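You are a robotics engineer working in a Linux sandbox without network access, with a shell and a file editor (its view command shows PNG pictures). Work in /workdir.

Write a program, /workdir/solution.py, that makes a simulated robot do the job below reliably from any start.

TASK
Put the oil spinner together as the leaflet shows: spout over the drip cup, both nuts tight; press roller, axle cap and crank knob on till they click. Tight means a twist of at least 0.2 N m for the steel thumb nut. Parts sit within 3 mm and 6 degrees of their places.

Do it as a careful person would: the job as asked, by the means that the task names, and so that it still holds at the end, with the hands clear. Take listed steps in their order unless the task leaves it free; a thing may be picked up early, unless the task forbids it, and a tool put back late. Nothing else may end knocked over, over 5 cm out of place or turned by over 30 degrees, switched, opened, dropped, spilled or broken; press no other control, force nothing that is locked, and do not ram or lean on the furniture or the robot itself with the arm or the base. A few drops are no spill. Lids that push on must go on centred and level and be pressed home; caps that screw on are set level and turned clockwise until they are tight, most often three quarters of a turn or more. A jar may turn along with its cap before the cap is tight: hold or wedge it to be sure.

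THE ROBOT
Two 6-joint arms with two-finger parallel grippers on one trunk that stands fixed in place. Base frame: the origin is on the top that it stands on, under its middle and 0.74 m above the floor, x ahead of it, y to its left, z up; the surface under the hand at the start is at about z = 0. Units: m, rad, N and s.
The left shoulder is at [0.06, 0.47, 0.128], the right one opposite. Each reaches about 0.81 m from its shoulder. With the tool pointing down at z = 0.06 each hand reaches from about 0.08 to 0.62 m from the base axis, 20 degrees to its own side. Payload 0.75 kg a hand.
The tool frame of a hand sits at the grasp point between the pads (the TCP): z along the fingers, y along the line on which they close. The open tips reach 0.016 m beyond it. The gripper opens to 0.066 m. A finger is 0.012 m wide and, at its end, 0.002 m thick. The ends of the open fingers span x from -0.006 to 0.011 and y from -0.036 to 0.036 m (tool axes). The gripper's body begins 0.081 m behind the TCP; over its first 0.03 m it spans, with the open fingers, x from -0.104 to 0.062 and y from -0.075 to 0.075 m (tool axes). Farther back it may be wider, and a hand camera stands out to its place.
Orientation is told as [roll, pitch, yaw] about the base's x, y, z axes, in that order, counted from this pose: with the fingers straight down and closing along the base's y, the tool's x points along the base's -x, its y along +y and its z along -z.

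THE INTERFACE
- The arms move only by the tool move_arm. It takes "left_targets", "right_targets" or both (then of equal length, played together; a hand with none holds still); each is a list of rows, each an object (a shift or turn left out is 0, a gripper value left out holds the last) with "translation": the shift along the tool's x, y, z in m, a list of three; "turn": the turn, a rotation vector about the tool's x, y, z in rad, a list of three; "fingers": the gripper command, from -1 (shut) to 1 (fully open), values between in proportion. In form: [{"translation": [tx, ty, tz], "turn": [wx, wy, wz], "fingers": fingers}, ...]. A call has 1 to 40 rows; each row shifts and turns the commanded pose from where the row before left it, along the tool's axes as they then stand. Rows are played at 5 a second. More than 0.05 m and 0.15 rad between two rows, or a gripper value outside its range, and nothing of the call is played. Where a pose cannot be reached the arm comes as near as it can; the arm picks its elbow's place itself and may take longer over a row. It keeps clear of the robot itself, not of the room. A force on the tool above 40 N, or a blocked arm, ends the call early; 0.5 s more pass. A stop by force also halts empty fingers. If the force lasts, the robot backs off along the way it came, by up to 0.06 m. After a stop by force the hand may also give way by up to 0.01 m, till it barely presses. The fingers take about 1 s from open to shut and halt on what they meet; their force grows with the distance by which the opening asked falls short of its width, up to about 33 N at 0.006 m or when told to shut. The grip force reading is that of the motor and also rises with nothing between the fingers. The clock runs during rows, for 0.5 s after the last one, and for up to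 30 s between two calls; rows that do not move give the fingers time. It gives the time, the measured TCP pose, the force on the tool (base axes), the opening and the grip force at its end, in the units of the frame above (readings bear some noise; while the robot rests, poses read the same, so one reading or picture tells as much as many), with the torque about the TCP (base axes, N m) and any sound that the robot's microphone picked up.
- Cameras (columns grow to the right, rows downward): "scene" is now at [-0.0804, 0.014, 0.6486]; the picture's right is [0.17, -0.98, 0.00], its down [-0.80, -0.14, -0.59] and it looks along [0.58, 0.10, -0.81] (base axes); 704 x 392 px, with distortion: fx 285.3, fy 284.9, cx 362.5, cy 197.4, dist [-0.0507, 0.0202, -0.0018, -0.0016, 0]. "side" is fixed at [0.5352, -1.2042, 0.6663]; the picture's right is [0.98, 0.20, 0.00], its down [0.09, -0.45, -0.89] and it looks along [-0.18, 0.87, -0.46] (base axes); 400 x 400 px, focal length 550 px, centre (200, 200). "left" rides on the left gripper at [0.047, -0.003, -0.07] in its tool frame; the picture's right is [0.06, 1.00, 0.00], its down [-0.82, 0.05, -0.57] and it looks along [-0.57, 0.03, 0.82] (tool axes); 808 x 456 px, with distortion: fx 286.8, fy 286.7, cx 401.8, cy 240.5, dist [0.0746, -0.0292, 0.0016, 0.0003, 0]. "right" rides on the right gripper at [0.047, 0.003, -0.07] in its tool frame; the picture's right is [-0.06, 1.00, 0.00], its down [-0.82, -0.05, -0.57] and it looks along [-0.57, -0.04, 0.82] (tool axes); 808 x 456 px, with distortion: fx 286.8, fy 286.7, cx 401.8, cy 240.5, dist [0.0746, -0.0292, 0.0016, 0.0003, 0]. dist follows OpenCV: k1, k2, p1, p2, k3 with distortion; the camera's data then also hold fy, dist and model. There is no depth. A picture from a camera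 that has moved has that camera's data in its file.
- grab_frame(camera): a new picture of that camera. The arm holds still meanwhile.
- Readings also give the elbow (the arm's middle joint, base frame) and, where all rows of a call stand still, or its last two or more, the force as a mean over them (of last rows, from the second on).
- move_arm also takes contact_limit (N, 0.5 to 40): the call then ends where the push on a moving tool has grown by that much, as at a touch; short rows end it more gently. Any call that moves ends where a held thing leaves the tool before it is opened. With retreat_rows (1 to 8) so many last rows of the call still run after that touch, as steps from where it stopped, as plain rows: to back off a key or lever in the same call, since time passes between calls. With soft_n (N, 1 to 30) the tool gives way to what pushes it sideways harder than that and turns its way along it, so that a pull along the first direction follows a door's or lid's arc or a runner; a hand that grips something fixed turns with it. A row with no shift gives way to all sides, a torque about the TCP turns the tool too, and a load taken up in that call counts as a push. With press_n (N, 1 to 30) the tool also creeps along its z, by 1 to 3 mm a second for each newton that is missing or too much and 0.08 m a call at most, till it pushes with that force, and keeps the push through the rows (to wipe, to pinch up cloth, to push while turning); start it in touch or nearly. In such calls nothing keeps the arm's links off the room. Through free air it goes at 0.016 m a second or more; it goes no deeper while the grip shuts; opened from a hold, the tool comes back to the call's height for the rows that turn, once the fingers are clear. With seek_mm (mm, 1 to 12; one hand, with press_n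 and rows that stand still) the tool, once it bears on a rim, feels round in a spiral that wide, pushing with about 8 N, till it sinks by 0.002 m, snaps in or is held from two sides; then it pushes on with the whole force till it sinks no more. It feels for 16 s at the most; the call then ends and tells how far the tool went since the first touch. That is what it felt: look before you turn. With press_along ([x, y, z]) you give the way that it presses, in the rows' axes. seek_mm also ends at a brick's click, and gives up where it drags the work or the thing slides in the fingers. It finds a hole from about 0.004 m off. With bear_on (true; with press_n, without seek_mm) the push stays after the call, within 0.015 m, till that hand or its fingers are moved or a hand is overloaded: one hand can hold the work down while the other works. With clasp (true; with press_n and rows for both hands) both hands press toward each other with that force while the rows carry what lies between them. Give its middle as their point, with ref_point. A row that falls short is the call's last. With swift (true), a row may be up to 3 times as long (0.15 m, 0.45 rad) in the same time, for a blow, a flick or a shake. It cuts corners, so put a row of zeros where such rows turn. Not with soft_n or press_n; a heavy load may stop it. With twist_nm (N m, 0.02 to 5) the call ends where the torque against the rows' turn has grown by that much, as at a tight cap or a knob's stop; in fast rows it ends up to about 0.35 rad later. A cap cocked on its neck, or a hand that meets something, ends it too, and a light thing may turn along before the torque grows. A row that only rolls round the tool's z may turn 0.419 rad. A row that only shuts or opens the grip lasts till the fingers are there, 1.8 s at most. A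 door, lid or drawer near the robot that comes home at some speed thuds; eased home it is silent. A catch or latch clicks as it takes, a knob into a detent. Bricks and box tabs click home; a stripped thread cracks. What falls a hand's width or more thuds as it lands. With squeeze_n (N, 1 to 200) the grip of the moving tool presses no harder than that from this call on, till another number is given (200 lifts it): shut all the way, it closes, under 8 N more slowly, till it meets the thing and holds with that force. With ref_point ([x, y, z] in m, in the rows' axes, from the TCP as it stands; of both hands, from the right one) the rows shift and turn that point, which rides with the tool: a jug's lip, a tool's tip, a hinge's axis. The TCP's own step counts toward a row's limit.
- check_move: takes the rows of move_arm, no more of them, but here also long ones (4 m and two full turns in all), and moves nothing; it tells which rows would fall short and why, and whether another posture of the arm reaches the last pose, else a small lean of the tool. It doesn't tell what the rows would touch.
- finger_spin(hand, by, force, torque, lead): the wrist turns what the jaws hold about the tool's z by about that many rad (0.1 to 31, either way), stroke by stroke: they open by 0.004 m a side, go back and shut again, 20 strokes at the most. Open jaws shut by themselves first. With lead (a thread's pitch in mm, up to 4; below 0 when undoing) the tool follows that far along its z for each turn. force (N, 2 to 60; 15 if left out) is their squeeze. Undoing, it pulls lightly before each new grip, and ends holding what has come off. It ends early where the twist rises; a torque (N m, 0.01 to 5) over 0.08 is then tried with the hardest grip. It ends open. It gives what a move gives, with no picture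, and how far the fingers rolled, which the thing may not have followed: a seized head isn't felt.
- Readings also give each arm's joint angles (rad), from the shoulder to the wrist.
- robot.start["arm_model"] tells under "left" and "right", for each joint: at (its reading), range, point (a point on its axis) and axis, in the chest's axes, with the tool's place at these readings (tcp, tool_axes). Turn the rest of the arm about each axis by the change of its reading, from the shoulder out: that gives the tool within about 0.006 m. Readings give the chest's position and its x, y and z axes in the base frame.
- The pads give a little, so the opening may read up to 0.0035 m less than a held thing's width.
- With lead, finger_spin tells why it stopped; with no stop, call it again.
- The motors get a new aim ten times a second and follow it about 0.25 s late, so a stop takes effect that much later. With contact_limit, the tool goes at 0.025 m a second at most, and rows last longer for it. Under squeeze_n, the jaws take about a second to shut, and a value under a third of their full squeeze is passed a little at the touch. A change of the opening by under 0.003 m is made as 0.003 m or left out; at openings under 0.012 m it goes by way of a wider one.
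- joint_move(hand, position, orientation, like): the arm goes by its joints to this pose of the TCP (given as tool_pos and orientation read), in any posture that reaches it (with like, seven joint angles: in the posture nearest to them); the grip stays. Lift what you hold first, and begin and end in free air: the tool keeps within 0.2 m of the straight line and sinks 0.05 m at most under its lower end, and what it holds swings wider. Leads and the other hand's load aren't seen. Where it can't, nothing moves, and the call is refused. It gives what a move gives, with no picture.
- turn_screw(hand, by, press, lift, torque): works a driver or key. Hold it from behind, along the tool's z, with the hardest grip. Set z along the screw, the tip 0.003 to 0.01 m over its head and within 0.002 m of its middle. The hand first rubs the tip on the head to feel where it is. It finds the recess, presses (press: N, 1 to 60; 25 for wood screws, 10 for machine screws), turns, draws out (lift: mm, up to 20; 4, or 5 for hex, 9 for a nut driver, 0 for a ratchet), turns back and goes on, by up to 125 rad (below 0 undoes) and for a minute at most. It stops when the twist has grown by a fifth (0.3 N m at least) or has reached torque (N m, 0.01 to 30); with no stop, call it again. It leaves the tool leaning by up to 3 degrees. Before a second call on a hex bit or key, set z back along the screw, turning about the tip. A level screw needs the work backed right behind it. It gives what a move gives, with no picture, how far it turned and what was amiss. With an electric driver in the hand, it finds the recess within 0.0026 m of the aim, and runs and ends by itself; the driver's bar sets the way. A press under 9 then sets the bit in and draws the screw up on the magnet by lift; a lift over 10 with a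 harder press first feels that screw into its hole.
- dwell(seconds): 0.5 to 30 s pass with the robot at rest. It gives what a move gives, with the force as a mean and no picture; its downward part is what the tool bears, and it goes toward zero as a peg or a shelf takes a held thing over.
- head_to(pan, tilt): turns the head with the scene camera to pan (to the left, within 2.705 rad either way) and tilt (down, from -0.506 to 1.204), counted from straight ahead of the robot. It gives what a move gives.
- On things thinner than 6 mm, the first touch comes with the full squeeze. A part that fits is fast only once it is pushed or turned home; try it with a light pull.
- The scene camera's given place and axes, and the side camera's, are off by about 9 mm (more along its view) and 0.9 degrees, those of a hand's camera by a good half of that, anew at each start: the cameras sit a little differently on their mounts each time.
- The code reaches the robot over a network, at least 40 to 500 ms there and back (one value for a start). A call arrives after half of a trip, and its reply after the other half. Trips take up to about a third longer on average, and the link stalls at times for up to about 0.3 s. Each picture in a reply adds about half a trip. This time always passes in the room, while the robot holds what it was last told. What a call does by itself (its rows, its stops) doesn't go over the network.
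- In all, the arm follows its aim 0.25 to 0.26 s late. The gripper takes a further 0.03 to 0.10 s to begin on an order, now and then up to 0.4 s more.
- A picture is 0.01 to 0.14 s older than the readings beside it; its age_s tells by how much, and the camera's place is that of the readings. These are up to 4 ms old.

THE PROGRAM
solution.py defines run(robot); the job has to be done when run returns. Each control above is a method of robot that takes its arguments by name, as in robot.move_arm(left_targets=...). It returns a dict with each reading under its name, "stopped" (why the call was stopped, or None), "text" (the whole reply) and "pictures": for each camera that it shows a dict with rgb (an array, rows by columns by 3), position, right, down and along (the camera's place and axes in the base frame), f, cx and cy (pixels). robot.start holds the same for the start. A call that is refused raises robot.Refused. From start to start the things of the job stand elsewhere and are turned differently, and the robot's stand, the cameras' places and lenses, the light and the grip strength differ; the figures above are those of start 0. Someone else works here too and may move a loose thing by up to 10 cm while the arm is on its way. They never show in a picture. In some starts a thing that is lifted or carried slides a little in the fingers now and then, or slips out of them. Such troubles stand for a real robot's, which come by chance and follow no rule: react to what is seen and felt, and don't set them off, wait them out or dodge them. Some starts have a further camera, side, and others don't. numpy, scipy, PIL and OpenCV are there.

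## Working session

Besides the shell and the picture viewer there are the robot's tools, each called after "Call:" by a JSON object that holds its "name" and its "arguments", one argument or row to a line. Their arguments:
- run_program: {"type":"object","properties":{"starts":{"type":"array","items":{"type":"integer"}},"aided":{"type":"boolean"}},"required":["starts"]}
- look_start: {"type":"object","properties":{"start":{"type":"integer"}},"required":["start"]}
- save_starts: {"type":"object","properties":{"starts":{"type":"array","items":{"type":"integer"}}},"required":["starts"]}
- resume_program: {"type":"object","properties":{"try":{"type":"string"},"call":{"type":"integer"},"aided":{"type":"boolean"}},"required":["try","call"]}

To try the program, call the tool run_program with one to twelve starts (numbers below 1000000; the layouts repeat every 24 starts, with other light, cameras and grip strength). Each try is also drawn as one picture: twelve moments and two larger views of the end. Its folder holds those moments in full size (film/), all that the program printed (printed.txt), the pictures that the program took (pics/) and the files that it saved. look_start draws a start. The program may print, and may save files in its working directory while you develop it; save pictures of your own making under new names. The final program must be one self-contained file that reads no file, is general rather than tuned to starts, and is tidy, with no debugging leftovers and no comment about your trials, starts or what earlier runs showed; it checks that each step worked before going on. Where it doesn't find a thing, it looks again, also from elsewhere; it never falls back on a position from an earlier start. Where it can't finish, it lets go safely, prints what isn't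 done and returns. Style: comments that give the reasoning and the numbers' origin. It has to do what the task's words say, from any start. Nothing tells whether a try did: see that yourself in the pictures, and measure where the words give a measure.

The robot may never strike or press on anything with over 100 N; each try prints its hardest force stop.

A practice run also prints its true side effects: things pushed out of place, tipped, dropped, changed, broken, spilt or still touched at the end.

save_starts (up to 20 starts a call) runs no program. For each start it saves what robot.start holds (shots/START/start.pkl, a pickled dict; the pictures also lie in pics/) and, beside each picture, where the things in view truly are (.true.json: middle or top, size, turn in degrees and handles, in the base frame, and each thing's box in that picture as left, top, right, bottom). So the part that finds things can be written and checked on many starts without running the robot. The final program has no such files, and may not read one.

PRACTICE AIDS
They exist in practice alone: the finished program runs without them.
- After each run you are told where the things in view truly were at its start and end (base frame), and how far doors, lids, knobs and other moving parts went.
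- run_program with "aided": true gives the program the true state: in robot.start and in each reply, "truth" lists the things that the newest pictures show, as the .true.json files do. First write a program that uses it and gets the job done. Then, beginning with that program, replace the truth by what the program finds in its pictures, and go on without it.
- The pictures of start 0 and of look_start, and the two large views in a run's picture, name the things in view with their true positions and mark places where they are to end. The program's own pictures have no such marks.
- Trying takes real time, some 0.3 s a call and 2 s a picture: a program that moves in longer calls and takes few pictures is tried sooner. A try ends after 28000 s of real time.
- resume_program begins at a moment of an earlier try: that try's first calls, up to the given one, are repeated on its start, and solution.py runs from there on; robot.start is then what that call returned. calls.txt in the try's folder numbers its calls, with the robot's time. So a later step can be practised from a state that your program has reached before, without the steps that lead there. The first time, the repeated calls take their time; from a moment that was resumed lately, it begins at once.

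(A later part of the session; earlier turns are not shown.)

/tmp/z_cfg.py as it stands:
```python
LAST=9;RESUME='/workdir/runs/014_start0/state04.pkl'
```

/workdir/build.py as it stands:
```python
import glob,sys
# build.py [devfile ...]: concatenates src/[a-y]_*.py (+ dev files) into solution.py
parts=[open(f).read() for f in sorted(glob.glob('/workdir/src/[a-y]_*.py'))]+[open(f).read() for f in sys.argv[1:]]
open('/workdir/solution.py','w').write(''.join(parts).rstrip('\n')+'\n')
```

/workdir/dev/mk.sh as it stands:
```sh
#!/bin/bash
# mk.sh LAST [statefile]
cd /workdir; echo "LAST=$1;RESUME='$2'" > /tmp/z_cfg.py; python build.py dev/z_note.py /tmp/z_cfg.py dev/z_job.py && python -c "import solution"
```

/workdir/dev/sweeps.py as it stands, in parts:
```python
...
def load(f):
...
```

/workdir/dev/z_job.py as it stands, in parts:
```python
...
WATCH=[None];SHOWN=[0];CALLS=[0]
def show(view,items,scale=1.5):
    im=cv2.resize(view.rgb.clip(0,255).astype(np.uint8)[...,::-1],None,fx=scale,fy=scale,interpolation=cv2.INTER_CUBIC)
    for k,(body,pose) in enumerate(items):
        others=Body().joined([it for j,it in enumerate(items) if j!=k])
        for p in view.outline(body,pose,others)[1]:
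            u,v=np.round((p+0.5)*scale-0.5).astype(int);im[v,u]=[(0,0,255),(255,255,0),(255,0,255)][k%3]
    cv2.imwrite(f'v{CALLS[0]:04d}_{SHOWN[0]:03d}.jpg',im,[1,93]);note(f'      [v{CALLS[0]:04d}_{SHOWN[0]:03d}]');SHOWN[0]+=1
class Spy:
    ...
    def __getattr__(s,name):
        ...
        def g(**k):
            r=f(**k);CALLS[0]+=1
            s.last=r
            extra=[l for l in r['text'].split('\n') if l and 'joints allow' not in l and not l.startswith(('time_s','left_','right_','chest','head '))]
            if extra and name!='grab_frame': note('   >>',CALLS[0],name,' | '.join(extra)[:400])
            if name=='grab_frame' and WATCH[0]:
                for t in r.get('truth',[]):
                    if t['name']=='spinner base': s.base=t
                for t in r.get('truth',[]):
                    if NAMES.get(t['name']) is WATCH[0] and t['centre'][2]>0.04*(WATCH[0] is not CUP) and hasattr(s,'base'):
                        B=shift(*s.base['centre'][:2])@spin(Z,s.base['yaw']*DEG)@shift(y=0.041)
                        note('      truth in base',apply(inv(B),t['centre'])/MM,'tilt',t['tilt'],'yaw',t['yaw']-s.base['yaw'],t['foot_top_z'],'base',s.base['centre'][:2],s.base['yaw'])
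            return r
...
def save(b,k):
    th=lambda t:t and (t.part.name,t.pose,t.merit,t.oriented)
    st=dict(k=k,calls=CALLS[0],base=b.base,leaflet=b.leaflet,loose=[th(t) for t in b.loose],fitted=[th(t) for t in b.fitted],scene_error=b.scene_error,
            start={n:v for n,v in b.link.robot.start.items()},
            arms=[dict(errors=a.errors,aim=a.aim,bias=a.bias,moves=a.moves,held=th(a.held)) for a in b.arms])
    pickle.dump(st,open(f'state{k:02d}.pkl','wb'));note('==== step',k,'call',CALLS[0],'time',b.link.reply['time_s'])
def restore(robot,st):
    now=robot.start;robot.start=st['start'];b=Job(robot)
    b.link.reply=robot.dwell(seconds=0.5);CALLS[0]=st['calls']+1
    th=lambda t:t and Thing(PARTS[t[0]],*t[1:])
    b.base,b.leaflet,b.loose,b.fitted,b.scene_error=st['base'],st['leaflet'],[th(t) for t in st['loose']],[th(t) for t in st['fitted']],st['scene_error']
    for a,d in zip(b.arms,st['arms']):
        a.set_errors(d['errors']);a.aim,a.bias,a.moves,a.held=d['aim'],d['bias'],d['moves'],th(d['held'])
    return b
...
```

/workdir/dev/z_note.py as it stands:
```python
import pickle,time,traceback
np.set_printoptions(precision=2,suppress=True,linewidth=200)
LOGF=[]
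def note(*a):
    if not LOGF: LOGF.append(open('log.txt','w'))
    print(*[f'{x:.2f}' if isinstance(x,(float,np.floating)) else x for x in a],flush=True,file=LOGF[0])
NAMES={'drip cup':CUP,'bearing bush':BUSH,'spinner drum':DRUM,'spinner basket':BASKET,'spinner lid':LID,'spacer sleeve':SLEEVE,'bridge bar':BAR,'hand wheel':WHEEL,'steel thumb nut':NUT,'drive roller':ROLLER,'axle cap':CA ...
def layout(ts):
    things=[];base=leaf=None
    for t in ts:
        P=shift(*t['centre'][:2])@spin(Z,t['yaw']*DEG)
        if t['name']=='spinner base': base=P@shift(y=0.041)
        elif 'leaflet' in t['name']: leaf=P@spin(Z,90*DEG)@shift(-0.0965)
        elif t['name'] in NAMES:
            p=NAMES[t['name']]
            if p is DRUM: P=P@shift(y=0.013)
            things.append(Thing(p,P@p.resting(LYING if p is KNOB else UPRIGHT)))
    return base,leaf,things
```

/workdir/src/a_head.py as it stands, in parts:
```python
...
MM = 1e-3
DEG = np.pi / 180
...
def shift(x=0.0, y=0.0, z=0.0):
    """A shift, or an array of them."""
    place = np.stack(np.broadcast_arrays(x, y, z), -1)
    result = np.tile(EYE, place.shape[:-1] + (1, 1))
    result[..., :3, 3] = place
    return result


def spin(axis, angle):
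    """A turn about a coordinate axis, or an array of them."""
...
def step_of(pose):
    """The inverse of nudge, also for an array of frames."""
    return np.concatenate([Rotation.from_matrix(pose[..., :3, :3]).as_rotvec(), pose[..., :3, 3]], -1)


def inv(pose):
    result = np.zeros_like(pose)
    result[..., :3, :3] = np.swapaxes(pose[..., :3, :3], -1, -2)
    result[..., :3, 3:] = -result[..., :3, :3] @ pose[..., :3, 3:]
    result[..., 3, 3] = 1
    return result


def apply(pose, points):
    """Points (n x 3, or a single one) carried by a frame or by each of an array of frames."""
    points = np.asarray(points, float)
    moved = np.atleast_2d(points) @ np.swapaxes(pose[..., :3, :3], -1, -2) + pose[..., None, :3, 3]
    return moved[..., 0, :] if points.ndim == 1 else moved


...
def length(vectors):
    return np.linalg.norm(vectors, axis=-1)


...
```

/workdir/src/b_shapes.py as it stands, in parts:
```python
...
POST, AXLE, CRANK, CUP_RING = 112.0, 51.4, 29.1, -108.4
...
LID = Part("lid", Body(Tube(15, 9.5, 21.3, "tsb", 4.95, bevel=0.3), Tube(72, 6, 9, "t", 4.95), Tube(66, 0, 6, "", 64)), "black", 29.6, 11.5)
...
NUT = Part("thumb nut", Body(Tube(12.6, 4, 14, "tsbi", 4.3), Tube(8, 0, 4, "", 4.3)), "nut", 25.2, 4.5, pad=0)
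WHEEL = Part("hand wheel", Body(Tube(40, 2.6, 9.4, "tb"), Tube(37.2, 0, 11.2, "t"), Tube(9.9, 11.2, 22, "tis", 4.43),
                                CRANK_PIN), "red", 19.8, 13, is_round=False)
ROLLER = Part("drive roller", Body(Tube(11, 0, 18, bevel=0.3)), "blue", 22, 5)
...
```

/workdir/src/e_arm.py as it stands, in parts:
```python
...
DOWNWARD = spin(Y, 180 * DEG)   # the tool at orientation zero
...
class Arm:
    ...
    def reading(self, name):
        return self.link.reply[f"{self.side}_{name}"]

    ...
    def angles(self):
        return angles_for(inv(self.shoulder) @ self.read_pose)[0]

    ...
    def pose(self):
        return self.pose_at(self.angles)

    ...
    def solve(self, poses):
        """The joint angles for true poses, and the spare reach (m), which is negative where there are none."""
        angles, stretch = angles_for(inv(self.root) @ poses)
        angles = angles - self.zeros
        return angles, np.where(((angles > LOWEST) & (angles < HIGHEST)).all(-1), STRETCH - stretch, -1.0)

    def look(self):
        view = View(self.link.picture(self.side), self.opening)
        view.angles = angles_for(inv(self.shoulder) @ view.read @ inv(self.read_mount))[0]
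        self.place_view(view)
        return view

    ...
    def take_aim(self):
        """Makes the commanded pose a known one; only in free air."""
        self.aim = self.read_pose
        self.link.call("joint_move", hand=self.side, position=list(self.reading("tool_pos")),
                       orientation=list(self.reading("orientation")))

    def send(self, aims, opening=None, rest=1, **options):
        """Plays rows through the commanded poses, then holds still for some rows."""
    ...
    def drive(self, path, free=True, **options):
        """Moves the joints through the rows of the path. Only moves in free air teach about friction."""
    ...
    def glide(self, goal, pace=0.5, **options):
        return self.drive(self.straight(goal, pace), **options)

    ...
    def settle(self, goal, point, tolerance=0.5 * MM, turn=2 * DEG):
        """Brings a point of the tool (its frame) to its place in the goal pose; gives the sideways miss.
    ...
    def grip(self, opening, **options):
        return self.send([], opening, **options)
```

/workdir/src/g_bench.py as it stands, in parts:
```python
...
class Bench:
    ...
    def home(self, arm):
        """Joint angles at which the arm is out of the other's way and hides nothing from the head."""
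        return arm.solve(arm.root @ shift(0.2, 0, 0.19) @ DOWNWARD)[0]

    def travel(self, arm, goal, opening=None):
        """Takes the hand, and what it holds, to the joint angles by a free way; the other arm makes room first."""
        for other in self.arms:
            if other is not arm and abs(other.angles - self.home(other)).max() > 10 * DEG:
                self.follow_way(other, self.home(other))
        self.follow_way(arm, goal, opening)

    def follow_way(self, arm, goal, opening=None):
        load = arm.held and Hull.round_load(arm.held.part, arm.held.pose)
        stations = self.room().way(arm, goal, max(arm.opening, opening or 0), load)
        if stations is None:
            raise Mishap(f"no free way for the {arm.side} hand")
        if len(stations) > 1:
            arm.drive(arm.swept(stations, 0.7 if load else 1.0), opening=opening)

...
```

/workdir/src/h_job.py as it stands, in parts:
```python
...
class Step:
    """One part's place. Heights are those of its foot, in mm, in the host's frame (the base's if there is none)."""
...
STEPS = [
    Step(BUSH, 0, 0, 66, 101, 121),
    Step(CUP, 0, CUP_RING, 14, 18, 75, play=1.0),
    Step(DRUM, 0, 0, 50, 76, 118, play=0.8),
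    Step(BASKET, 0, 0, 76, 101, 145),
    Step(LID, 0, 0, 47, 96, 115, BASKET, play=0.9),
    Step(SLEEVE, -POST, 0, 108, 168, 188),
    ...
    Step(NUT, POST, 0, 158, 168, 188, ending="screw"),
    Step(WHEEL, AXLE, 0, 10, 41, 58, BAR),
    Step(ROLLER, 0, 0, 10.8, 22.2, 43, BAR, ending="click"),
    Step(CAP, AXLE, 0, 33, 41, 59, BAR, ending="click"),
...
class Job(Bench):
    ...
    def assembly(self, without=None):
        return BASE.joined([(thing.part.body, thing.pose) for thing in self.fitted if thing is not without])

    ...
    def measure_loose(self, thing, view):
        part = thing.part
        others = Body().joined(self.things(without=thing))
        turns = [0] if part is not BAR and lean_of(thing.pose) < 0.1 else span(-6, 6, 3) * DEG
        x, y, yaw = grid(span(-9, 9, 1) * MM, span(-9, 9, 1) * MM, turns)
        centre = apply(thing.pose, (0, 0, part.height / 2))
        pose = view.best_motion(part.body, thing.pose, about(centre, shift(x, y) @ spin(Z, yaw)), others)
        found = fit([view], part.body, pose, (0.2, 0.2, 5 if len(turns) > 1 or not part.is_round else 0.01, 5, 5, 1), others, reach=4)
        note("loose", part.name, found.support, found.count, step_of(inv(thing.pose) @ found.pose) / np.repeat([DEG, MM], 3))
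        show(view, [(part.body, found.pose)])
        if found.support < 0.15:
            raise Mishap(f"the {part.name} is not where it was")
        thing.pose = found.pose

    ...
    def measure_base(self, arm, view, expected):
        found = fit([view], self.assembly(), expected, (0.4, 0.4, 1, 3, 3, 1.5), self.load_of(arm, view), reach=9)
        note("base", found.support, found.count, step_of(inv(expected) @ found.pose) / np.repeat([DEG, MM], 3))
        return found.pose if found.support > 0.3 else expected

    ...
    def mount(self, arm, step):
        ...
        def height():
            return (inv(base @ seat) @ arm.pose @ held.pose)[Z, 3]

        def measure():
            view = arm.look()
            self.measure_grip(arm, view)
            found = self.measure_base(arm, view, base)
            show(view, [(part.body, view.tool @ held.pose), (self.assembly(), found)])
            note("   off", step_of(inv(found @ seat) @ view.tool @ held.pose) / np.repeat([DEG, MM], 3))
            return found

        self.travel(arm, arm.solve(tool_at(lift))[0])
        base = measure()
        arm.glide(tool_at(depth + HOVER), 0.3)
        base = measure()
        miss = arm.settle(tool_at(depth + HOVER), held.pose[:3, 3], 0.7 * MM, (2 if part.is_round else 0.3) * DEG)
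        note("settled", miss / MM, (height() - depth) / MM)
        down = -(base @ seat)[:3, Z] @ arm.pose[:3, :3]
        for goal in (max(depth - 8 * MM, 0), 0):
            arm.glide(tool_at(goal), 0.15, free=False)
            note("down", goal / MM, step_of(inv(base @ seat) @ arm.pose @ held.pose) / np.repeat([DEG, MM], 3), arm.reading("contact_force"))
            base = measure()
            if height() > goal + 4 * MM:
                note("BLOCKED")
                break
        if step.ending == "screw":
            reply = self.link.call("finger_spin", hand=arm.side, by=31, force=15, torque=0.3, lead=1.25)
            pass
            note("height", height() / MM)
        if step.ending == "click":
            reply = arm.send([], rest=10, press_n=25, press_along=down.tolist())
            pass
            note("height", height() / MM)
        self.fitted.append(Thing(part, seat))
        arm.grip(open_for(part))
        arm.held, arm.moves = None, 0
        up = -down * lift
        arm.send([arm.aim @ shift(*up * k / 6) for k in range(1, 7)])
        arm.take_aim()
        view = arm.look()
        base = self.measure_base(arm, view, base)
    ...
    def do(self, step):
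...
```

Call:
{"name": "resume_program", "arguments": {
  "try": "014_start0",
  "call": 135,
  "aided": true
}}

```text
start 0: the program ran to its end; ended at 320 s after 75 calls; force stops 0; side effects: none; picture: runs/017_start0/film.png
truly, at the start (base frame, m): spinner base middle [0.325, 0.033, 0.084], turned -88.0 degrees; drip cup middle [0.214, -0.328, 0.014], turned -37.0 degrees; bearing bush middle [0.085, -0.231, 0.005], turned 82.0 degrees; spinner drum middle [0.56, 0.294, 0.04], turned 95.0 degrees; spinner basket middle [0.282, 0.298, 0.048], turned -85.0 degrees; spinner lid middle [0.269, 0.484, 0.011], turned 159.0 degrees; spacer sleeve middle [0.13, -0.085, 0.02], turned -131.0 degrees; spacer sleeve middle [0.336, -0.258, 0.02], turned 61.0 degrees; bridge bar middle [0.279, -0.173, 0.021], turned -169.0 degrees; hand wheel middle [0.496, -0.377, 0.013], turned 146.0 degrees; steel thumb nut middle [0.109, -0.173, 0.007], turned -112.0 degrees; steel thumb nut middle [0.472, -0.028, 0.007], turned -40.0 degrees; drive roller middle [0.445, -0.221, 0.009], turned -32.0 degrees; axle cap middle [0.507, -0.239, 0.007], turned 174.0 degrees; crank knob middle [0.407, 0.225, 0.009], turned 86.0 degrees; oil spinner leaflet middle [0.634, -0.01, 0.133], turned -90.0 degrees
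truly, at the end (base frame, m): spinner base middle [0.325, 0.033, 0.084], turned -88.0 degrees; drip cup middle [0.257, 0.031, 0.028], turned -88.0 degrees; spinner drum middle [0.353, 0.034, 0.09], turned -87.0 degrees; spinner basket middle [0.366, 0.034, 0.124], turned -88.0 degrees; spinner lid middle [0.367, 0.034, 0.135], turned 107.0 degrees; spacer sleeve middle [0.362, 0.147, 0.128], turned -104.0 degrees; spacer sleeve middle [0.37, -0.078, 0.128], turned 46.0 degrees; bridge bar middle [0.217, -0.243, 0.021], turned -170.0 degrees; hand wheel middle [0.496, -0.377, 0.013], turned 146.0 degrees; steel thumb nut middle [0.109, -0.173, 0.007], turned -112.0 degrees; steel thumb nut middle [0.472, -0.028, 0.007], turned -40.0 degrees; drive roller middle [0.445, -0.221, 0.009], turned -32.0 degrees; axle cap middle [0.507, -0.239, 0.007], turned 174.0 degrees; crank knob middle [0.407, 0.225, 0.009], turned 86.0 degrees; oil spinner leaflet middle [0.634, -0.01, 0.133], turned -90.0 degrees
                        ~~~~^^^^^^^^^^
  File "solution.py", line 1352, in do
    self.take(thing, move)
    ~~~~~~~~~^^^^^^^^^^^^^
  File "solution.py", line 1257, in take
    raise Mishap(f"the fingers did not shut on the {part.name}")
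<run_path>.Mishap: the fingers did not shut on the bridge bar
```

```bash
cd /workdir && cat runs/017_start0/log.txt | grep -v '^ *\[v' | cut -c1-170 | sed 's/ base \[.*//; s/ loose .*//' | head -150
```

```text
==== step 4 call 136 time 216.50
move lid left True 15.00
loose lid 0.76 182 [-0.    0.04 -0.    0.81  0.3   1.17]
at grasp [ 0.02  1.12  0.2   4.13 -0.06  1.04]
gripped lid 29.00 33.30
grip lid 0.76 159 [ 0.07  0.01 -0.11  0.33 -0.02 -0.27]
      truth in
grip lid 0.70 159 [ 0.   -0.12 -0.    0.33 -0.01 -0.19]
base 0.00 0 [ 0.  0.  0. -0.  0.  0.]
   off [-0.1  -0.09 -0.29 -1.27  3.43 65.61]
      truth in
grip lid 0.71 158 [-0.02 -0.06  0.03  0.37 -0.01 -0.28]
base 0.00 0 [ 0.  0.  0. -0.  0.  0.]
   off [-0.07 -0.28 -0.42 -1.43  3.45 51.47]
settled 0.25 1.28
down 41.00 [ 0.09 -0.4   0.38  1.36  0.66 39.78] [11.7, -18.8, 5.0]
      truth in
grip lid 0.72 158 [ 0.   -0.08 -0.01  0.37 -0.03 -0.29]
base 0.00 0 [ 0.  0.  0. -0.  0.  0.]
   off [ 0.14 -0.38  0.34  0.43  1.27 39.84]
down 0.00 [-0.01 -0.05  0.16  0.4  -0.27  2.28] [4.2, -6.6, 14.0]
      truth in
grip lid 0.70 159 [ 0.03 -0.1  -0.04  0.32 -0.03 -0.23]
base 0.68 38 [ 0.02  0.07  0.    0.83  0.35 -0.71]
   off [0.09 0.03 0.07 0.37 0.37 2.88]
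      truth in
base 0.79 205 [ 0.27 -0.05 -0.02  0.06  0.54  2.1 ]
==== step 5 call 161 time 250.80
move spacer sleeve left True 8.00
loose spacer sleeve 0.83 116 [-0.01  0.02 -0.    0.83  0.59  0.07]
at grasp [-0.14  0.11  0.03 -0.03 -0.14  0.8 ]
gripped spacer sleeve 16.80 33.00
grip spacer sleeve 0.77 104 [-0.05 -0.09  0.05  0.25  0.02 -0.  ]
      truth in
grip spacer sleeve 0.78 104 [-0.04 -0.12  0.03  0.26  0.04  0.17]
base 0.58 459 [ 0.17  0.18  0.51 -0.57  1.25  1.88]
   off [-0.07 -0.42 -0.65 -1.13  0.34 77.2 ]
      truth in
grip spacer sleeve 0.78 104 [-0.05 -0.12  0.04  0.24  0.06  0.23]
base 0.61 444 [ 0.07 -0.01  0.05  0.35 -0.03 -0.12]
   off [-0.38  0.21 -0.52  1.81 -0.43 63.49]
settled 0.29 3.20
down 52.00 [ 0.24 -0.13  0.16 -0.15  0.92 54.91] [11.8, -11.7, 4.9]
      truth in
grip spacer sleeve 0.79 104 [-0.04 -0.11  0.04  0.27  0.05  0.14]
base 0.58 426 [ 0.02 -0.06  0.   -0.1   0.09  0.19]
   off [ 0.13 -0.14  0.06  0.94  0.78 54.87]
down 0.00 [-0.08  0.01  0.41  0.09  1.23  0.5 ] [1.5, -2.1, 5.3]
      truth in
grip spacer sleeve 0.57 106 [-0.04  0.04  0.03  0.68 -0.09 -0.24]
base 0.52 370 [ 0.06 -0.39 -0.06  0.4   0.17 -0.12]
   off [-0.31  0.49  0.41  0.83  0.57  2.03]
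      truth in
base 0.58 496 [-0.08  0.4  -0.09 -0.46 -0.21  0.13]
==== step 6 call 183 time 281.20
move spacer sleeve right True 8.00
      truth in
loose spacer sleeve 0.68 123 [ 0.    0.01 -0.    1.34 -0.72  0.24]
at grasp [-0.17 -0.12 -0.16 -1.17  1.21  1.19]
gripped spacer sleeve 16.50 33.60
      truth in
grip spacer sleeve 0.69 110 [ 0.04 -0.13 -0.03 -0.81 -0.09  0.1 ]
      truth in
      truth in
grip spacer sleeve 0.75 110 [ 0.03 -0.11 -0.03 -0.74 -0.08  0.02]
base 0.59 316 [ 0.14  0.11 -0.61 -0.29  0.16  0.4 ]
   off [ 0.11  0.32  0.76  0.29 -0.05 79.23]
      truth in
      truth in
grip spacer sleeve 0.75 110 [ 0.02 -0.15 -0.02 -0.75 -0.06 -0.  ]
base 0.52 309 [0.07 0.17 0.31 0.04 0.14 0.47]
   off [-0.1  -0.12 -0.05  0.54  3.14 63.52]
settled 0.69 4.50
down 52.00 [ 0.01 -0.38 -0.36  1.1  -0.47 54.  ] [13.2, 19.0, 6.5]
      truth in
      truth in
grip spacer sleeve 0.77 110 [ 0.02 -0.14 -0.02 -0.77 -0.07  0.05]
base 0.55 288 [-0.14  0.1   0.   -0.11  0.11 -0.42]
   off [-0.09 -0.46 -0.33  0.61  0.54 54.45]
down 0.00 [ 0.13 -0.27  0.02  1.22  0.14  0.31] [-3.2, -3.1, 4.9]
      truth in
      truth in
grip spacer sleeve 0.60 111 [ 0.01  0.01 -0.01 -0.64 -0.01 -0.44]
base 0.57 275 [0.43 0.14 0.02 0.02 0.11 0.44]
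   off [ 0.38  0.18 -0.05  1.37  0.22  0.4 ]
      truth in
      truth in
base 0.54 384 [-0.3  -0.22  0.1   0.02 -0.06 -0.25]
==== step 7 call 206 time 313.00
move bridge bar right True 22.00
loose bridge bar 0.17 173 [-0.   -0.    0.22 -8.36 -6.55  0.  ]
at grasp [-0.04 -0.29  0.34 -1.67 -0.26 -0.4 ]
gripped bridge bar 0.00 21.20
Traceback (most recent call last):
  File "solution.py", line 1441, in run
    save(b,k);WATCH[0]=STEPS[k].part;b.do(STEPS[k])
                                     ~~~~^^^^^^^^^^
  File "solution.py", line 1352, in do
    self.take(thing, move)
    ~~~~~~~~~^^^^^^^^^^^^^
  File "solution.py", line 1257, in take
    raise Mishap(f"the fingers did not shut on the {part.name}")
<run_path>.Mishap: the fingers did not shut on the bridge bar
```

```bash
cd /workdir && python - <<'EOF'
s=open('dev/z_job.py').read()
s=s.replace("""b.do(STEPS[k])
""","""
            try: b.do(STEPS[k])
            except Mishap as e:
                note('MISHAP',e)
                if any(a.held for a in b.arms): raise
                for a in b.arms:
                    a.grip(0.05);a.glide(shift(z=0.03)@a.pose);b.follow_way(a,b.home(a))
                ts=robot.grab_frame(camera='scene')['truth'];base,_,things=layout(ts);G=b.base@inv(base)
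                for t in b.loose:
                    c=[u for u in things if u.part is t.part]
                    if c: t.pose=G@min(c,key=lambda u:length(u.pose[:2,3]-t.pose[:2,3])).pose
                b.do(STEPS[k])
""").replace("WATCH[0]=STEPS[k].part;\n","WATCH[0]=STEPS[k].part\n")
s=s.replace("note('      truth in base',","if length(apply(inv(B),t['centre'])[:2])<0.14: note('      T',").replace(",t['foot_top_z'],'base',s.base['centre'][:2],s.base['yaw'])",",t['foot_top_z'],'B',s.base['centre'][:2],s.base['yaw'])")
open('dev/z_job.py','w').write(s)
s=open('src/h_job.py').read()
s=s.replace("if found.support < 0.15:","if found.support < 0.35:").replace("Step(LID, 0, 0, 47,","Step(LID, 0, 0, 48.5,")
open('src/h_job.py','w').write(s)
import pickle
st=pickle.load(open('runs/017_start0/state07.pkl','rb'))
st['fitted'][4][1][2,3]=0.1245
pickle.dump(st,open('runs/017_start0/state07.pkl','wb'))
EOF
dev/mk.sh 10 /workdir/runs/017_start0/state07.pkl
```

```text
(no output)
```

Call:
{"name": "resume_program", "arguments": {
  "try": "017_start0",
  "call": 206,
  "aided": true
}}

```text
start 0: the program ran to its end; ended at 529 s after 94 calls; force stops 0; side effects: none; picture: runs/018_start0/film.png
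truly, at the start (base frame, m): spinner base middle [0.325, 0.033, 0.084], turned -88.0 degrees; drip cup middle [0.214, -0.328, 0.014], turned -37.0 degrees; bearing bush middle [0.085, -0.231, 0.005], turned 82.0 degrees; spinner drum middle [0.56, 0.294, 0.04], turned 95.0 degrees; spinner basket middle [0.282, 0.298, 0.048], turned -85.0 degrees; spinner lid middle [0.269, 0.484, 0.011], turned 159.0 degrees; spacer sleeve middle [0.13, -0.085, 0.02], turned -131.0 degrees; spacer sleeve middle [0.336, -0.258, 0.02], turned 61.0 degrees; bridge bar middle [0.279, -0.173, 0.021], turned -169.0 degrees; hand wheel middle [0.496, -0.377, 0.013], turned 146.0 degrees; steel thumb nut middle [0.109, -0.173, 0.007], turned -112.0 degrees; steel thumb nut middle [0.472, -0.028, 0.007], turned -40.0 degrees; drive roller middle [0.445, -0.221, 0.009], turned -32.0 degrees; axle cap middle [0.507, -0.239, 0.007], turned 174.0 degrees; crank knob middle [0.407, 0.225, 0.009], turned 86.0 degrees; oil spinner leaflet middle [0.634, -0.01, 0.133], turned -90.0 degrees
truly, at the end (base frame, m): spinner base middle [0.325, 0.033, 0.084], turned -88.0 degrees; drip cup middle [0.257, 0.031, 0.028], turned -88.0 degrees; spinner drum middle [0.353, 0.034, 0.09], turned -87.0 degrees; spinner basket middle [0.366, 0.034, 0.124], turned -88.0 degrees; spinner lid middle [0.366, 0.034, 0.135], turned 107.0 degrees; spacer sleeve middle [0.362, 0.147, 0.128], turned -87.0 degrees; spacer sleeve middle [0.369, -0.077, 0.128], turned 46.0 degrees; bridge bar middle [0.366, 0.035, 0.169], turned -88.0 degrees; hand wheel middle [0.496, -0.377, 0.013], turned 146.0 degrees; steel thumb nut middle [0.369, -0.078, 0.172], turned 68.0 degrees; steel thumb nut middle [0.363, 0.146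, 0.172], turned 123.0 degrees; drive roller middle [0.445, -0.221, 0.009], turned -32.0 degrees; axle cap middle [0.507, -0.239, 0.007], turned 174.0 degrees; crank knob middle [0.407, 0.225, 0.009], turned 86.0 degrees; oil spinner leaflet middle [0.634, -0.01, 0.133], turned -90.0 degrees
```

```bash
cd /workdir && cat runs/018_start0/log.txt | grep -v '^ *\[v' | cut -c1-400 | sed 's/ loose .*//' | head -150
```

```text
==== step 7 call 207 time 314.40
move bridge bar right True 22.00
loose bridge bar 0.12 137 [ 0.   -0.01 -6.9  12.17  6.91 -0.08]
MISHAP the bridge bar is not where it was
move bridge bar right True 22.00
loose bridge bar 0.98 147 [-0.   -0.01  0.62 -1.07  0.21  0.35]
at grasp [-0.28 -0.01  0.15 -0.62  1.57 -0.52]
gripped bridge bar 35.60 33.10
grip bridge bar 0.94 241 [ 0.01  0.01  0.11  0.34 -0.08 -0.67]
      T [  1.47   0.97 207.  ] tilt 0 yaw 0.00 [0.186, 0.228] B [0.325, 0.033] -88.00
grip bridge bar 0.93 241 [ 0.03 -0.13  0.15  0.4  -0.08 -0.53]
base 0.59 73 [-0.1   0.05 -0.3   0.46 -0.69 -0.08]
   off [ 0.12 -0.21  0.07  0.81  0.45 38.42]
      T [  1.47   0.97 192.  ] tilt 0 yaw -1.00 [0.171, 0.213] B [0.325, 0.033] -88.00
grip bridge bar 0.93 241 [ 0.03 -0.08  0.16  0.39 -0.1  -0.51]
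base 0.57 76 [-0.05 -0.04  0.14  0.23 -0.   -0.06]
   off [ 0.14 -0.29 -0.4   0.44  0.64 23.32]
settled 1.07 4.83
down 16.00 [ 0.21  0.43 -0.09 -0.53  1.48 19.28] [14.6, 17.8, 3.9]
      T [  0.47   1.01 188.  ] tilt 1 yaw 0.00 [0.165, 0.21] B [0.325, 0.033] -88.00
grip bridge bar 0.91 241 [ 0.04 -0.33  0.17  0.41 -0.08 -0.53]
base 0.58 73 [-0.02 -0.04  0.03 -0.04 -0.15  0.17]
   off [ 0.23  0.78 -0.09  0.08  0.83 19.2 ]
down 0.00 [ 0.39  0.71 -0.01 -1.38  1.41  4.89] [8.8, 9.2, 15.8]
      T [  0.47   1.01 174.  ] tilt 3 yaw 0.00 [0.148, 0.2] B [0.325, 0.033] -88.00
grip bridge bar 0.83 241 [ 0.11 -2.04  0.19  0.73 -0.02 -0.75]
base 0.40 92 [-0.03  0.   -0.03  0.22  0.01 -0.34]
   off [ 0.5   2.49  0.02 -0.83  0.42  5.74]
BLOCKED
      T [  0.47   1.01 174.  ] tilt 3 yaw 0.00 [0.148, 0.2] B [0.325, 0.033] -88.00
base 0.43 252 [-0.18  0.07  0.52 -0.27 -0.68  0.55]
==== step 8 call 241 time 361.10
move thumb nut right False 37.00
loose thumb nut 0.66 110 [-0.02 -0.03 -0.   -0.85  0.79 -0.99]
at grasp [ 0.06 -0.16 -0.06 -2.39 -2.22 -1.26]
gripped thumb nut 24.40 32.70
grip thumb nut 0.87 126 [ 0.01  0.14 -0.05 -0.96 -0.09 -0.3 ]
grip thumb nut 0.91 127 [ 0.01  0.21 -0.04 -0.89 -0.09 -0.1 ]
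loose thumb nut 0.70 125 [-0.02 -0.03 -0.    0.05 -0.51 -1.68]
move thumb nut left True 0.02
loose thumb nut 0.74 115 [-0.01  0.01  0.    2.29  1.56 -0.39]
at grasp [ 0.1  -0.05  0.14 -0.03  0.12  0.13]
gripped thumb nut 24.80 33.00
grip thumb nut 0.71 113 [-0.    0.05 -0.    0.04  0.22 -0.57]
      T [-110.78   -4.11  196.  ] tilt 0 yaw 15.00 [0.189, 0.203] B [0.325, 0.033] -88.00
grip thumb nut 0.65 113 [ 0.01  0.04 -0.    0.06  0.2  -0.69]
base 0.55 526 [-0.28 -0.13 -0.06  0.22  0.56 -0.42]
   off [ 0.13 -0.03 -0.16  1.66 -4.56 30.27]
      T [-112.6     0.96  179.  ] tilt 0 yaw 15.00 [0.172, 0.186] B [0.325, 0.033] -88.00
grip thumb nut 0.66 113 [ 0.01  0.03 -0.    0.16  0.14 -0.82]
base 0.59 529 [0.37 0.2  0.02 0.13 0.11 1.18]
   off [-0.37  0.11 -0.21  0.62  1.26 11.75]
settled 0.10 3.64
down 2.00 [-0.08 -0.47  0.36  0.43  1.12  5.15] [7.6, -9.8, 16.5]
      T [-111.64   -0.08  172.  ] tilt 0 yaw 14.00 [0.165, 0.179] B [0.325, 0.033] -88.00
grip thumb nut 0.65 115 [ 0.01  0.06 -0.   -0.53  0.15 -0.76]
base 0.62 531 [ 0.17 -0.02  0.01 -0.39  0.29  0.29]
   off [-0.23 -0.38  0.33  2.08  1.04  4.41]
down 0.00 [ 0.47 -0.96  0.17  1.57  1.65  4.9 ] [16.3, -15.8, 7.3]
      T [-111.64   -0.08  172.  ] tilt 0 yaw 14.00 [0.165, 0.179] B [0.325, 0.033] -88.00
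grip thumb nut 0.55 115 [-0.    0.07 -0.   -0.69  0.19 -0.69]
base 0.62 532 [-0.01 -0.02  0.03 -0.02  0.    0.33]
   off [ 0.39 -0.92  0.03  2.25  1.21  4.39]
BLOCKED
   >> 275 finger_spin fingers rolled: 2.862 | strokes: 5 | stopped: the arm has no room for the strokes
height 4.33
      T [-111.64   -0.08  172.  ] tilt 0 yaw 211.00 [0.165, 0.179] B [0.325, 0.033] -88.00
base 0.51 348 [-0.2  -0.12  0.25 -0.69 -0.86 -0.98]
==== step 9 call 279 time 460.20
move thumb nut right True 0.00
      T [-111.64   -0.08  172.  ] tilt 0 yaw 211.00 [0.165, 0.179] B [0.325, 0.033] -88.00
loose thumb nut 0.69 119 [ 0.   -0.    0.    0.8   0.88 -0.8 ]
at grasp [ 0.05 -0.09  0.23 -0.53 -0.2  -0.56]
gripped thumb nut 24.10 32.90
      T [-111.64   -0.08  172.  ] tilt 0 yaw 211.00 [0.165, 0.179] B [0.325, 0.033] -88.00
grip thumb nut 0.70 125 [-0.    0.13  0.   -1.26 -0.22  0.16]
      T [113.43  -1.93 195.  ] tilt 0 yaw -45.00 [0.187, 0.202] B [0.325, 0.033] -88.00
      T [-111.64   -0.08  172.  ] tilt 0 yaw 211.00 [0.165, 0.179] B [0.325, 0.033] -88.00
grip thumb nut 0.60 125 [ 0.    0.14  0.   -1.27 -0.22  0.13]
base 0.63 424 [ 0.27 -0.37  0.19  0.24 -0.02  1.14]
   off [-0.45  0.21  0.22  0.78  0.03 26.44]
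      T [111.43  -1.87 181.  ] tilt 0 yaw -45.00 [0.174, 0.188] B [0.325, 0.033] -88.00
      T [-111.64   -0.08  172.  ] tilt 0 yaw 211.00 [0.165, 0.179] B [0.325, 0.033] -88.00
grip thumb nut 0.58 125 [ 0.01  0.12  0.   -1.08 -0.15 -0.08]
base 0.65 432 [ 0.03 -0.01 -0.01  0.15  0.1   0.16]
   off [-0.24  0.25  0.23  0.15 -1.02 13.07]
settled 0.55 3.18
down 2.00 [ 0.16  0.24  0.2  -0.51  0.35  4.86] [13.0, 15.8, 4.9]
      T [112.47  -0.9  172.  ] tilt 0 yaw -45.00 [0.165, 0.179] B [0.325, 0.033] -88.00
      T [-111.6     0.92  172.  ] tilt 0 yaw 211.00 [0.165, 0.179] B [0.325, 0.033] -88.00
grip thumb nut 0.59 126 [ 0.01  0.11  0.   -1.57 -0.19 -0.15]
base 0.65 444 [-0.24 -0.06 -0.15  0.01 -0.27 -0.89]
   off [ 0.28  0.53  0.32 -0.02  0.1   5.68]
down 0.00 [-0.    0.76  0.29 -0.89  0.18  5.63] [-2.2, -3.2, 8.3]
      T [112.47  -0.9  172.  ] tilt 0 yaw -45.00 [0.165, 0.179] B [0.325, 0.033] -88.00
      T [-111.6     0.92  172.  ] tilt 0 yaw 211.00 [0.165, 0.179] B [0.325, 0.033] -88.00
grip thumb nut 0.57 126 [ 0.01  0.12  0.   -1.61 -0.17 -0.13]
base 0.63 447 [-0.05  0.01 -0.03 -0.12 -0.08 -0.31]
   off [-0.02  0.84  0.24 -0.09  0.    5.6 ]
BLOCKED
   >> 296 finger_spin stopped: the force on the tool changed by as much as was asked; the commanded pose is now the measured one | fingers rolled: 2.793 | strokes: 2
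height 59.47
      T [112.47  -0.9  172.  ] tilt 0 yaw 156.00 [0.165, 0.179] B [0.325, 0.033] -88.00
      T [-111.6     0.92  172.  ] tilt 0 yaw 211.00 [0.165, 0.179] B [0.325, 0.033] -88.00
base 0.60 282 [-0.26  0.34 -0.03  0.43  0.61 -1.18]
==== step 10 call 300 time 528.80
```

```bash
cd /workdir && cat > dev/z_nut.py <<'EOF'
def run(robot):
    robot=Spy(robot);b=restore(robot,pickle.load(open(RESUME,'rb')));WATCH[0]=NUT
    for arm,nut in zip(b.arms,b.fitted[-2:]):
        z=0.165
        def hand(z,j6,base):
            P=base@shift(*nut.pose[:2,3],z+0.0045)@DOWNWARD@shift(z=-0.0155)
            q=arm.solve(P)[0];return P@spin(Z,j6-q[5])
        nut.pose[2,3]=z
        b.travel(arm,arm.solve(hand(z+0.04,-2.5,b.base))[0],0.04)
        view=arm.look();base=b.measure_base(arm,view,b.base)
        for k in range(10):
            arm.glide(hand(z,-2.5,base),0.3) if k==0 else None
            miss=arm.settle(hand(z,-2.5,base),np.array([0,0,0.01]),0.6*MM)
            arm.grip(0)
            q=arm.angles;note('stroke',k,'miss',miss/MM,'w',arm.opening/MM,arm.reading('wrist_torque'),arm.reading('contact_force'),'z',arm.pose[2,3]/MM)
            path=np.linspace(q,np.r_[q[:5],2.5],37)[1:]
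            r=arm.drive(path,free=False,twist_nm=0.3)
            turned=arm.angles[5]-q[5];z-=turned/6.283*0.00125
            note('  turned',turned,arm.reading('wrist_torque'),arm.reading('contact_force'),(arm.angles-q)/DEG)
            if r['stopped']:
                robot.dwell(seconds=1);note(robot.last['text'].split('\n')[1:14:1])
            arm.grip(0.04);view=arm.look();show(view,[(b.assembly(),base)])
            if r['stopped']: break
            q=arm.angles;arm.drive(np.linspace(q,np.r_[q[:5],-2.5],37)[1:])
        arm.send([shift(z=0.04)@arm.aim]);arm.take_aim();nut.pose[2,3]=0.158
    save(b,10)
EOF
echo "LAST=0;RESUME='/workdir/runs/018_start0/state10.pkl'" > /tmp/z_cfg.py; python build.py dev/z_note.py /tmp/z_cfg.py dev/z_job.py dev/z_nut.py
```

```text
(no output)
```

Call:
{"name": "resume_program", "arguments": {
  "try": "018_start0",
  "call": 300,
  "aided": true
}}

```text
start 0: the program ran to its end; ended at 867 s after 131 calls; force stops 0; side effects: none; picture: runs/019_start0/film.png
truly, at the start (base frame, m): spinner base middle [0.325, 0.033, 0.084], turned -88.0 degrees; drip cup middle [0.214, -0.328, 0.014], turned -37.0 degrees; bearing bush middle [0.085, -0.231, 0.005], turned 82.0 degrees; spinner drum middle [0.56, 0.294, 0.04], turned 95.0 degrees; spinner basket middle [0.282, 0.298, 0.048], turned -85.0 degrees; spinner lid middle [0.269, 0.484, 0.011], turned 159.0 degrees; spacer sleeve middle [0.13, -0.085, 0.02], turned -131.0 degrees; spacer sleeve middle [0.336, -0.258, 0.02], turned 61.0 degrees; bridge bar middle [0.279, -0.173, 0.021], turned -169.0 degrees; hand wheel middle [0.496, -0.377, 0.013], turned 146.0 degrees; steel thumb nut middle [0.109, -0.173, 0.007], turned -112.0 degrees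; steel thumb nut middle [0.472, -0.028, 0.007], turned -40.0 degrees; drive roller middle [0.445, -0.221, 0.009], turned -32.0 degrees; axle cap middle [0.507, -0.239, 0.007], turned 174.0 degrees; crank knob middle [0.407, 0.225, 0.009], turned 86.0 degrees; oil spinner leaflet middle [0.634, -0.01, 0.133], turned -90.0 degrees
truly, at the end (base frame, m): spinner base middle [0.324, 0.034, 0.084], turned -88.0 degrees; drip cup middle [0.256, 0.031, 0.028], turned -88.0 degrees; spinner drum middle [0.352, 0.035, 0.09], turned -87.0 degrees; spinner basket middle [0.365, 0.036, 0.124], turned -87.0 degrees; spinner lid middle [0.366, 0.035, 0.135], turned 108.0 degrees; spacer sleeve middle [0.36, 0.148, 0.128], turned -87.0 degrees; spacer sleeve middle [0.37, -0.076, 0.128], turned 47.0 degrees; bridge bar middle [0.365, 0.036, 0.168], turned -87.0 degrees; hand wheel middle [0.496, -0.377, 0.013], turned 146.0 degrees; steel thumb nut middle [0.37, -0.076, 0.165], turned -152.0 degrees; steel thumb nut middle [0.361, 0.147, 0.165], turned -93.0 degrees; drive roller middle [0.445, -0.221, 0.009], turned -32.0 degrees; axle cap middle [0.507, -0.239, 0.007], turned 174.0 degrees; crank knob middle [0.407, 0.225, 0.009], turned 86.0 degrees; oil spinner leaflet middle [0.634, -0.01, 0.133], turned -90.0 degrees
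```

```bash
cd /workdir; cat runs/019_start0/log.txt | grep -v '^ *\[v' | cut -c1-700 | sed 's/ loose .*//' | head -150
```

```text
      T [112.47  -0.9  172.  ] tilt 0 yaw 156.00 [0.165, 0.179] B [0.325, 0.033] -88.00
      T [-111.6     0.92  172.  ] tilt 0 yaw 211.00 [0.165, 0.179] B [0.325, 0.033] -88.00
base 0.76 211 [-0.02 -0.02 -0.07 -0.57  0.28  0.41]
stroke 0 miss 1.10 w 24.80 [0.11, 0.12, 0.02] [3.3, -2.2, 0.2] z 185.19
  turned 5.00 [-0.21, -0.29, 0.07] [-2.9, 2.3, -1.5] [ -0.03   0.16  -0.09   0.01   0.08 286.45]
      T [112.47  -0.9  172.  ] tilt 0 yaw 156.00 [0.165, 0.179] B [0.325, 0.033] -88.00
      T [-111.6     0.92  171.  ] tilt 0 yaw -75.00 [0.164, 0.178] B [0.325, 0.033] -88.00
stroke 1 miss 0.28 w 24.40 [-0.15, -0.06, -0.05] [-2.3, 2.6, 0.7] z 184.78
  turned 5.00 [-0.05, 0.08, 0.09] [1.7, -2.1, 0.0] [ -0.11   0.02   0.14  -0.15  -0.01 286.61]
      T [111.47  -0.87 172.  ] tilt 0 yaw 156.00 [0.165, 0.179] B [0.325, 0.033] -88.00
      T [-111.64   -0.08  170.  ] tilt 0 yaw 2.00 [0.163, 0.177] B [0.325, 0.033] -88.00
stroke 2 miss 0.43 w 24.80 [0.21, 0.13, -0.05] [6.5, -9.4, 4.4] z 184.18
  turned 5.00 [-0.17, -0.22, 0.03] [-3.6, 2.6, -1.6] [ -0.03   0.04   0.09  -0.08  -0.02 286.57]
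      T [111.5    0.13 172.  ] tilt 0 yaw 156.00 [0.165, 0.179] B [0.325, 0.033] -88.00
      T [-112.64   -0.04  169.  ] tilt 0 yaw 75.00 [0.162, 0.176] B [0.325, 0.033] -88.00
stroke 3 miss 0.60 w 24.40 [0.23, -0.07, -0.01] [-1.2, 0.5, -0.1] z 183.66
  turned 4.99 [0.36, 0.2, 0.05] [3.5, -5.1, 1.7] [ -0.13  -0.01   0.17  -0.15   0.15 285.79]
      T [111.54   1.13 172.  ] tilt 0 yaw 157.00 [0.165, 0.179] B [0.324, 0.034] -88.00
      T [-111.64   -0.08  168.  ] tilt 0 yaw 153.00 [0.161, 0.175] B [0.324, 0.034] -88.00
stroke 4 miss 0.40 w 24.80 [-0.25, -0.14, 0.02] [-3.6, 4.0, -0.1] z 182.96
  turned 4.99 [0.16, -0.01, 0.05] [0.9, -3.2, 1.0] [  0.14  -0.01   0.16  -0.04  -0.13 286.11]
      T [111.54   1.13 172.  ] tilt 0 yaw 157.00 [0.165, 0.179] B [0.324, 0.034] -88.00
      T [-111.64   -0.08  167.  ] tilt 0 yaw 228.00 [0.16, 0.174] B [0.324, 0.034] -88.00
stroke 5 miss 0.49 w 24.10 [0.06, 0.11, -0.02] [1.4, -2.1, -0.1] z 181.25
  turned 4.99 [0.5, 0.11, 0.06] [4.0, -4.8, 2.1] [  0.08  -0.     0.04   0.12   0.02 285.86]
      T [111.54   1.13 172.  ] tilt 0 yaw 157.00 [0.165, 0.179] B [0.324, 0.034] -88.00
      T [-111.64   -0.08  166.  ] tilt 0 yaw -55.00 [0.159, 0.173] B [0.324, 0.034] -88.00
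stroke 6 miss 0.53 w 24.80 [-0.3, -0.12, 0.0] [-4.5, 4.9, -2.0] z 178.66
  turned 4.98 [0.41, 0.13, 0.08] [6.0, -5.2, 3.0] [  0.08   0.11  -0.05   0.11   0.06 285.48]
      T [111.54   1.13 172.  ] tilt 0 yaw 157.00 [0.165, 0.179] B [0.324, 0.034] -88.00
      T [-111.64   -0.08  165.  ] tilt 0 yaw 20.00 [0.158, 0.172] B [0.324, 0.034] -88.00
stroke 7 miss 0.48 w 24.10 [-0.03, 0.06, -0.06] [-0.2, 0.0, 0.0] z 178.26
   >> 359 move_arm stopped in row 5 (left hand): the torque grew by the amount asked; the commanded pose is now the measured one
  turned 0.47 [0.17, 0.15, -0.15] [4.7, -5.8, 5.4] [-0.01  0.   -0.03  0.07  0.07 26.97]
['left_tool_pos: [0.361, 0.1496, 0.1797]', 'left_orientation: [0.023, 0.0, 1.225]', 'left_contact_force: [5.7, -5.0, 5.8]', 'left_mean force: [5.82, -5.43, 5.24]', 'left_wrist_torque: [0.11, 0.13, -0.11]', 'left_grip_width: 0.0242', 'left_finger_force: 32.7', 'left_joint angles: [0.812, 0.295, 0.0, 1.339, 0.01, 1.529, 2.037]', 'left_elbow: [0.159, 0.3659, 0.398]', 'right_tool_pos: [0.255, -0.4728, 0.3208]', 'right_orientation: [-0.014, -0.014, -0.057]', 'right_contact_force: [-0.6, -0.3, 0.2]', 'right_mean force: [0.08, 0.03, 0.21]']
      T [111.54   1.13 172.  ] tilt 0 yaw 157.00 [0.165, 0.179] B [0.324, 0.034] -88.00
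      T [-111.64   -0.08  165.  ] tilt 0 yaw -5.00 [0.158, 0.172] B [0.324, 0.034] -88.00
      T [111.54   1.13 172.  ] tilt 0 yaw 157.00 [0.165, 0.179] B [0.324, 0.034] -88.00
      T [-111.64   -0.08  165.  ] tilt 0 yaw -5.00 [0.158, 0.172] B [0.324, 0.034] -88.00
base 0.64 329 [-0.03 -0.15  0.85 -0.57 -0.32 -0.38]
stroke 0 miss 0.33 w 24.40 [0.04, -0.06, -0.02] [-4.4, -5.4, -0.3] z 185.09
  turned 4.99 [-0.14, -0.05, 0.0] [1.1, 3.1, -0.5] [ -0.02   0.14  -0.07  -0.06  -0.01 285.95]
      T [111.54   1.13 171.  ] tilt 0 yaw 230.00 [0.164, 0.178] B [0.324, 0.034] -88.00
      T [-111.64   -0.08  165.  ] tilt 0 yaw -5.00 [0.158, 0.172] B [0.324, 0.034] -88.00
stroke 1 miss 0.27 w 24.60 [-0.18, 0.19, -0.02] [3.9, 7.2, 2.6] z 184.41
  turned 5.00 [-0.21, 0.01, 0.03] [0.5, 3.6, -1.1] [  0.02   0.16  -0.09   0.09   0.17 286.58]
      T [111.54   1.13 170.  ] tilt 0 yaw -54.00 [0.163, 0.177] B [0.324, 0.034] -88.00
      T [-111.64   -0.08  165.  ] tilt 0 yaw -5.00 [0.158, 0.172] B [0.324, 0.034] -88.00
stroke 2 miss 0.53 w 24.40 [0.14, -0.08, 0.06] [0.9, 2.8, -3.3] z 184.40
  turned 5.00 [0.2, -0.24, 0.07] [-5.4, -6.5, -1.7] [  0.01   0.1    0.01  -0.19  -0.   286.48]
      T [111.54   1.13 169.  ] tilt 0 yaw 18.00 [0.162, 0.176] B [0.324, 0.034] -88.00
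      T [-111.64   -0.08  165.  ] tilt 0 yaw -5.00 [0.158, 0.172] B [0.324, 0.034] -88.00
stroke 3 miss 0.45 w 24.60 [0.12, -0.16, -0.05] [-7.2, -7.2, -0.1] z 181.00
  turned 4.99 [0.19, -0.24, 0.07] [-3.7, -6.0, -6.0] [  0.05   0.12  -0.12  -0.16   0.08 286.13]
      T [111.54   1.13 168.  ] tilt 0 yaw 98.00 [0.161, 0.175] B [0.324, 0.034] -88.00
      T [-111.64   -0.08  165.  ] tilt 0 yaw -5.00 [0.158, 0.172] B [0.324, 0.034] -88.00
stroke 4 miss 0.28 w 24.50 [0.25, -0.22, -0.03] [-10.4, -10.6, -4.6] z 182.81
  turned 5.00 [0.01, -0.09, 0.03] [-2.8, -5.0, -3.3] [  0.07   0.14  -0.14  -0.02   0.14 286.68]
      T [111.54   1.13 167.  ] tilt 0 yaw 169.00 [0.16, 0.174] B [0.324, 0.034] -88.00
      T [-111.64   -0.08  165.  ] tilt 0 yaw -5.00 [0.158, 0.172] B [0.324, 0.034] -88.00
stroke 5 miss 0.43 w 24.60 [0.4, -0.13, 0.02] [-7.5, -10.0, -6.8] z 179.80
  turned 4.99 [-0.34, 0.13, 0.03] [5.4, 6.2, 0.4] [  0.03   0.18  -0.1   -0.02   0.11 286.17]
      T [111.54   1.13 166.  ] tilt 0 yaw 246.00 [0.159, 0.173] B [0.324, 0.034] -88.00
      T [-111.64   -0.08  165.  ] tilt 0 yaw -5.00 [0.158, 0.172] B [0.324, 0.034] -88.00
stroke 6 miss 0.54 w 24.40 [-0.12, 0.03, 0.0] [-1.0, 0.3, 0.9] z 179.99
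  turned 4.99 [-0.03, 0.01, 0.09] [-2.4, -3.4, 0.7] [  0.11   0.03   0.09  -0.05  -0.04 286.19]
      T [111.54   1.13 165.  ] tilt 0 yaw -42.00 [0.158, 0.172] B [0.324, 0.034] -88.00
      T [-111.64   -0.08  165.  ] tilt 0 yaw -5.00 [0.158, 0.172] B [0.324, 0.034] -88.00
stroke 7 miss 0.19 w 24.80 [0.36, -0.15, 0.06] [-5.5, -5.2, -1.2] z 179.18
   >> 426 move_arm stopped in row 6 (right hand): the torque grew by the amount asked; the commanded pose is now the measured one
  turned 0.66 [-0.13, 0.18, -0.17] [3.2, 4.5, 3.4] [-0.06 -0.11  0.17 -0.04 -0.32 37.77]
['left_tool_pos: [0.2512, 0.4686, 0.3205]', 'left_orientation: [-0.007, 0.002, 0.007]', 'left_contact_force: [0.3, -0.5, 0.6]', 'left_mean force: [0.1, 0.03, 0.1]', 'left_wrist_torque: [-0.01, 0.03, 0.03]', 'left_grip_width: 0.0402', 'left_finger_force: 0.0', 'left_joint angles: [0.0, -0.499, 0.0, 1.728, 0.007, 1.915, 0.009]', 'left_elbow: [-0.0309, 0.4698, 0.4202]', 'right_tool_pos: [0.3704, -0.0766, 0.1808]', 'right_orientation: [0.012, 0.013, 2.752]', 'right_contact_force: [2.7, 4.6, 1.4]', 'right_mean force: [3.4, 4.12, 3.08]']
      T [111.54   1.13 165.  ] tilt 0 yaw -64.00 [0.158, 0.172] B [0.324, 0.034] -88.00
      T [-111.64   -0.08  165.  ] tilt 0 yaw -5.00 [0.158, 0.172] B [0.324, 0.034] -88.00
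==== step 10 call 431 time 867.00
```

```bash
cd /workdir && python - <<'EOF'
s=open('src/h_job.py').read()
s=s.replace('''            reply = arm.send([], rest=10, press_n=25, press_along=down.tolist())
            pass
            note("height", height() / MM)''','''            for force in (10, 20, 30):
                reply = arm.send([], rest=6, press_n=force, press_along=down.tolist())
                note("pressed", force, step_of(inv(base @ seat) @ arm.pose @ held.pose) / np.repeat([DEG, MM], 3), arm.reading("contact_force"), [k for k in reply if not k.startswith(("left", "right"))])
                arm.aim = arm.read_pose
                base = measure()
                if "click" in reply["text"]:
                    break''')
s=s.replace("for goal in (max(depth - 8 * MM, 0), 0):","for goal in (max(depth - 8 * MM, 0), 0)[:1 if step.ending == 'click' else 2]:")
s=s.replace("Step(ROLLER, 0, 0, 10.8, 22.2, 43","Step(ROLLER, 0, 0, 11, 24, 43").replace("Step(WHEEL, AXLE, 0, 10,","Step(WHEEL, AXLE, 0, 10.5,")
open('src/h_job.py','w').write(s)
EOF
dev/mk.sh 14 /workdir/runs/019_start0/state10.pkl
```

```text
(no output)
```

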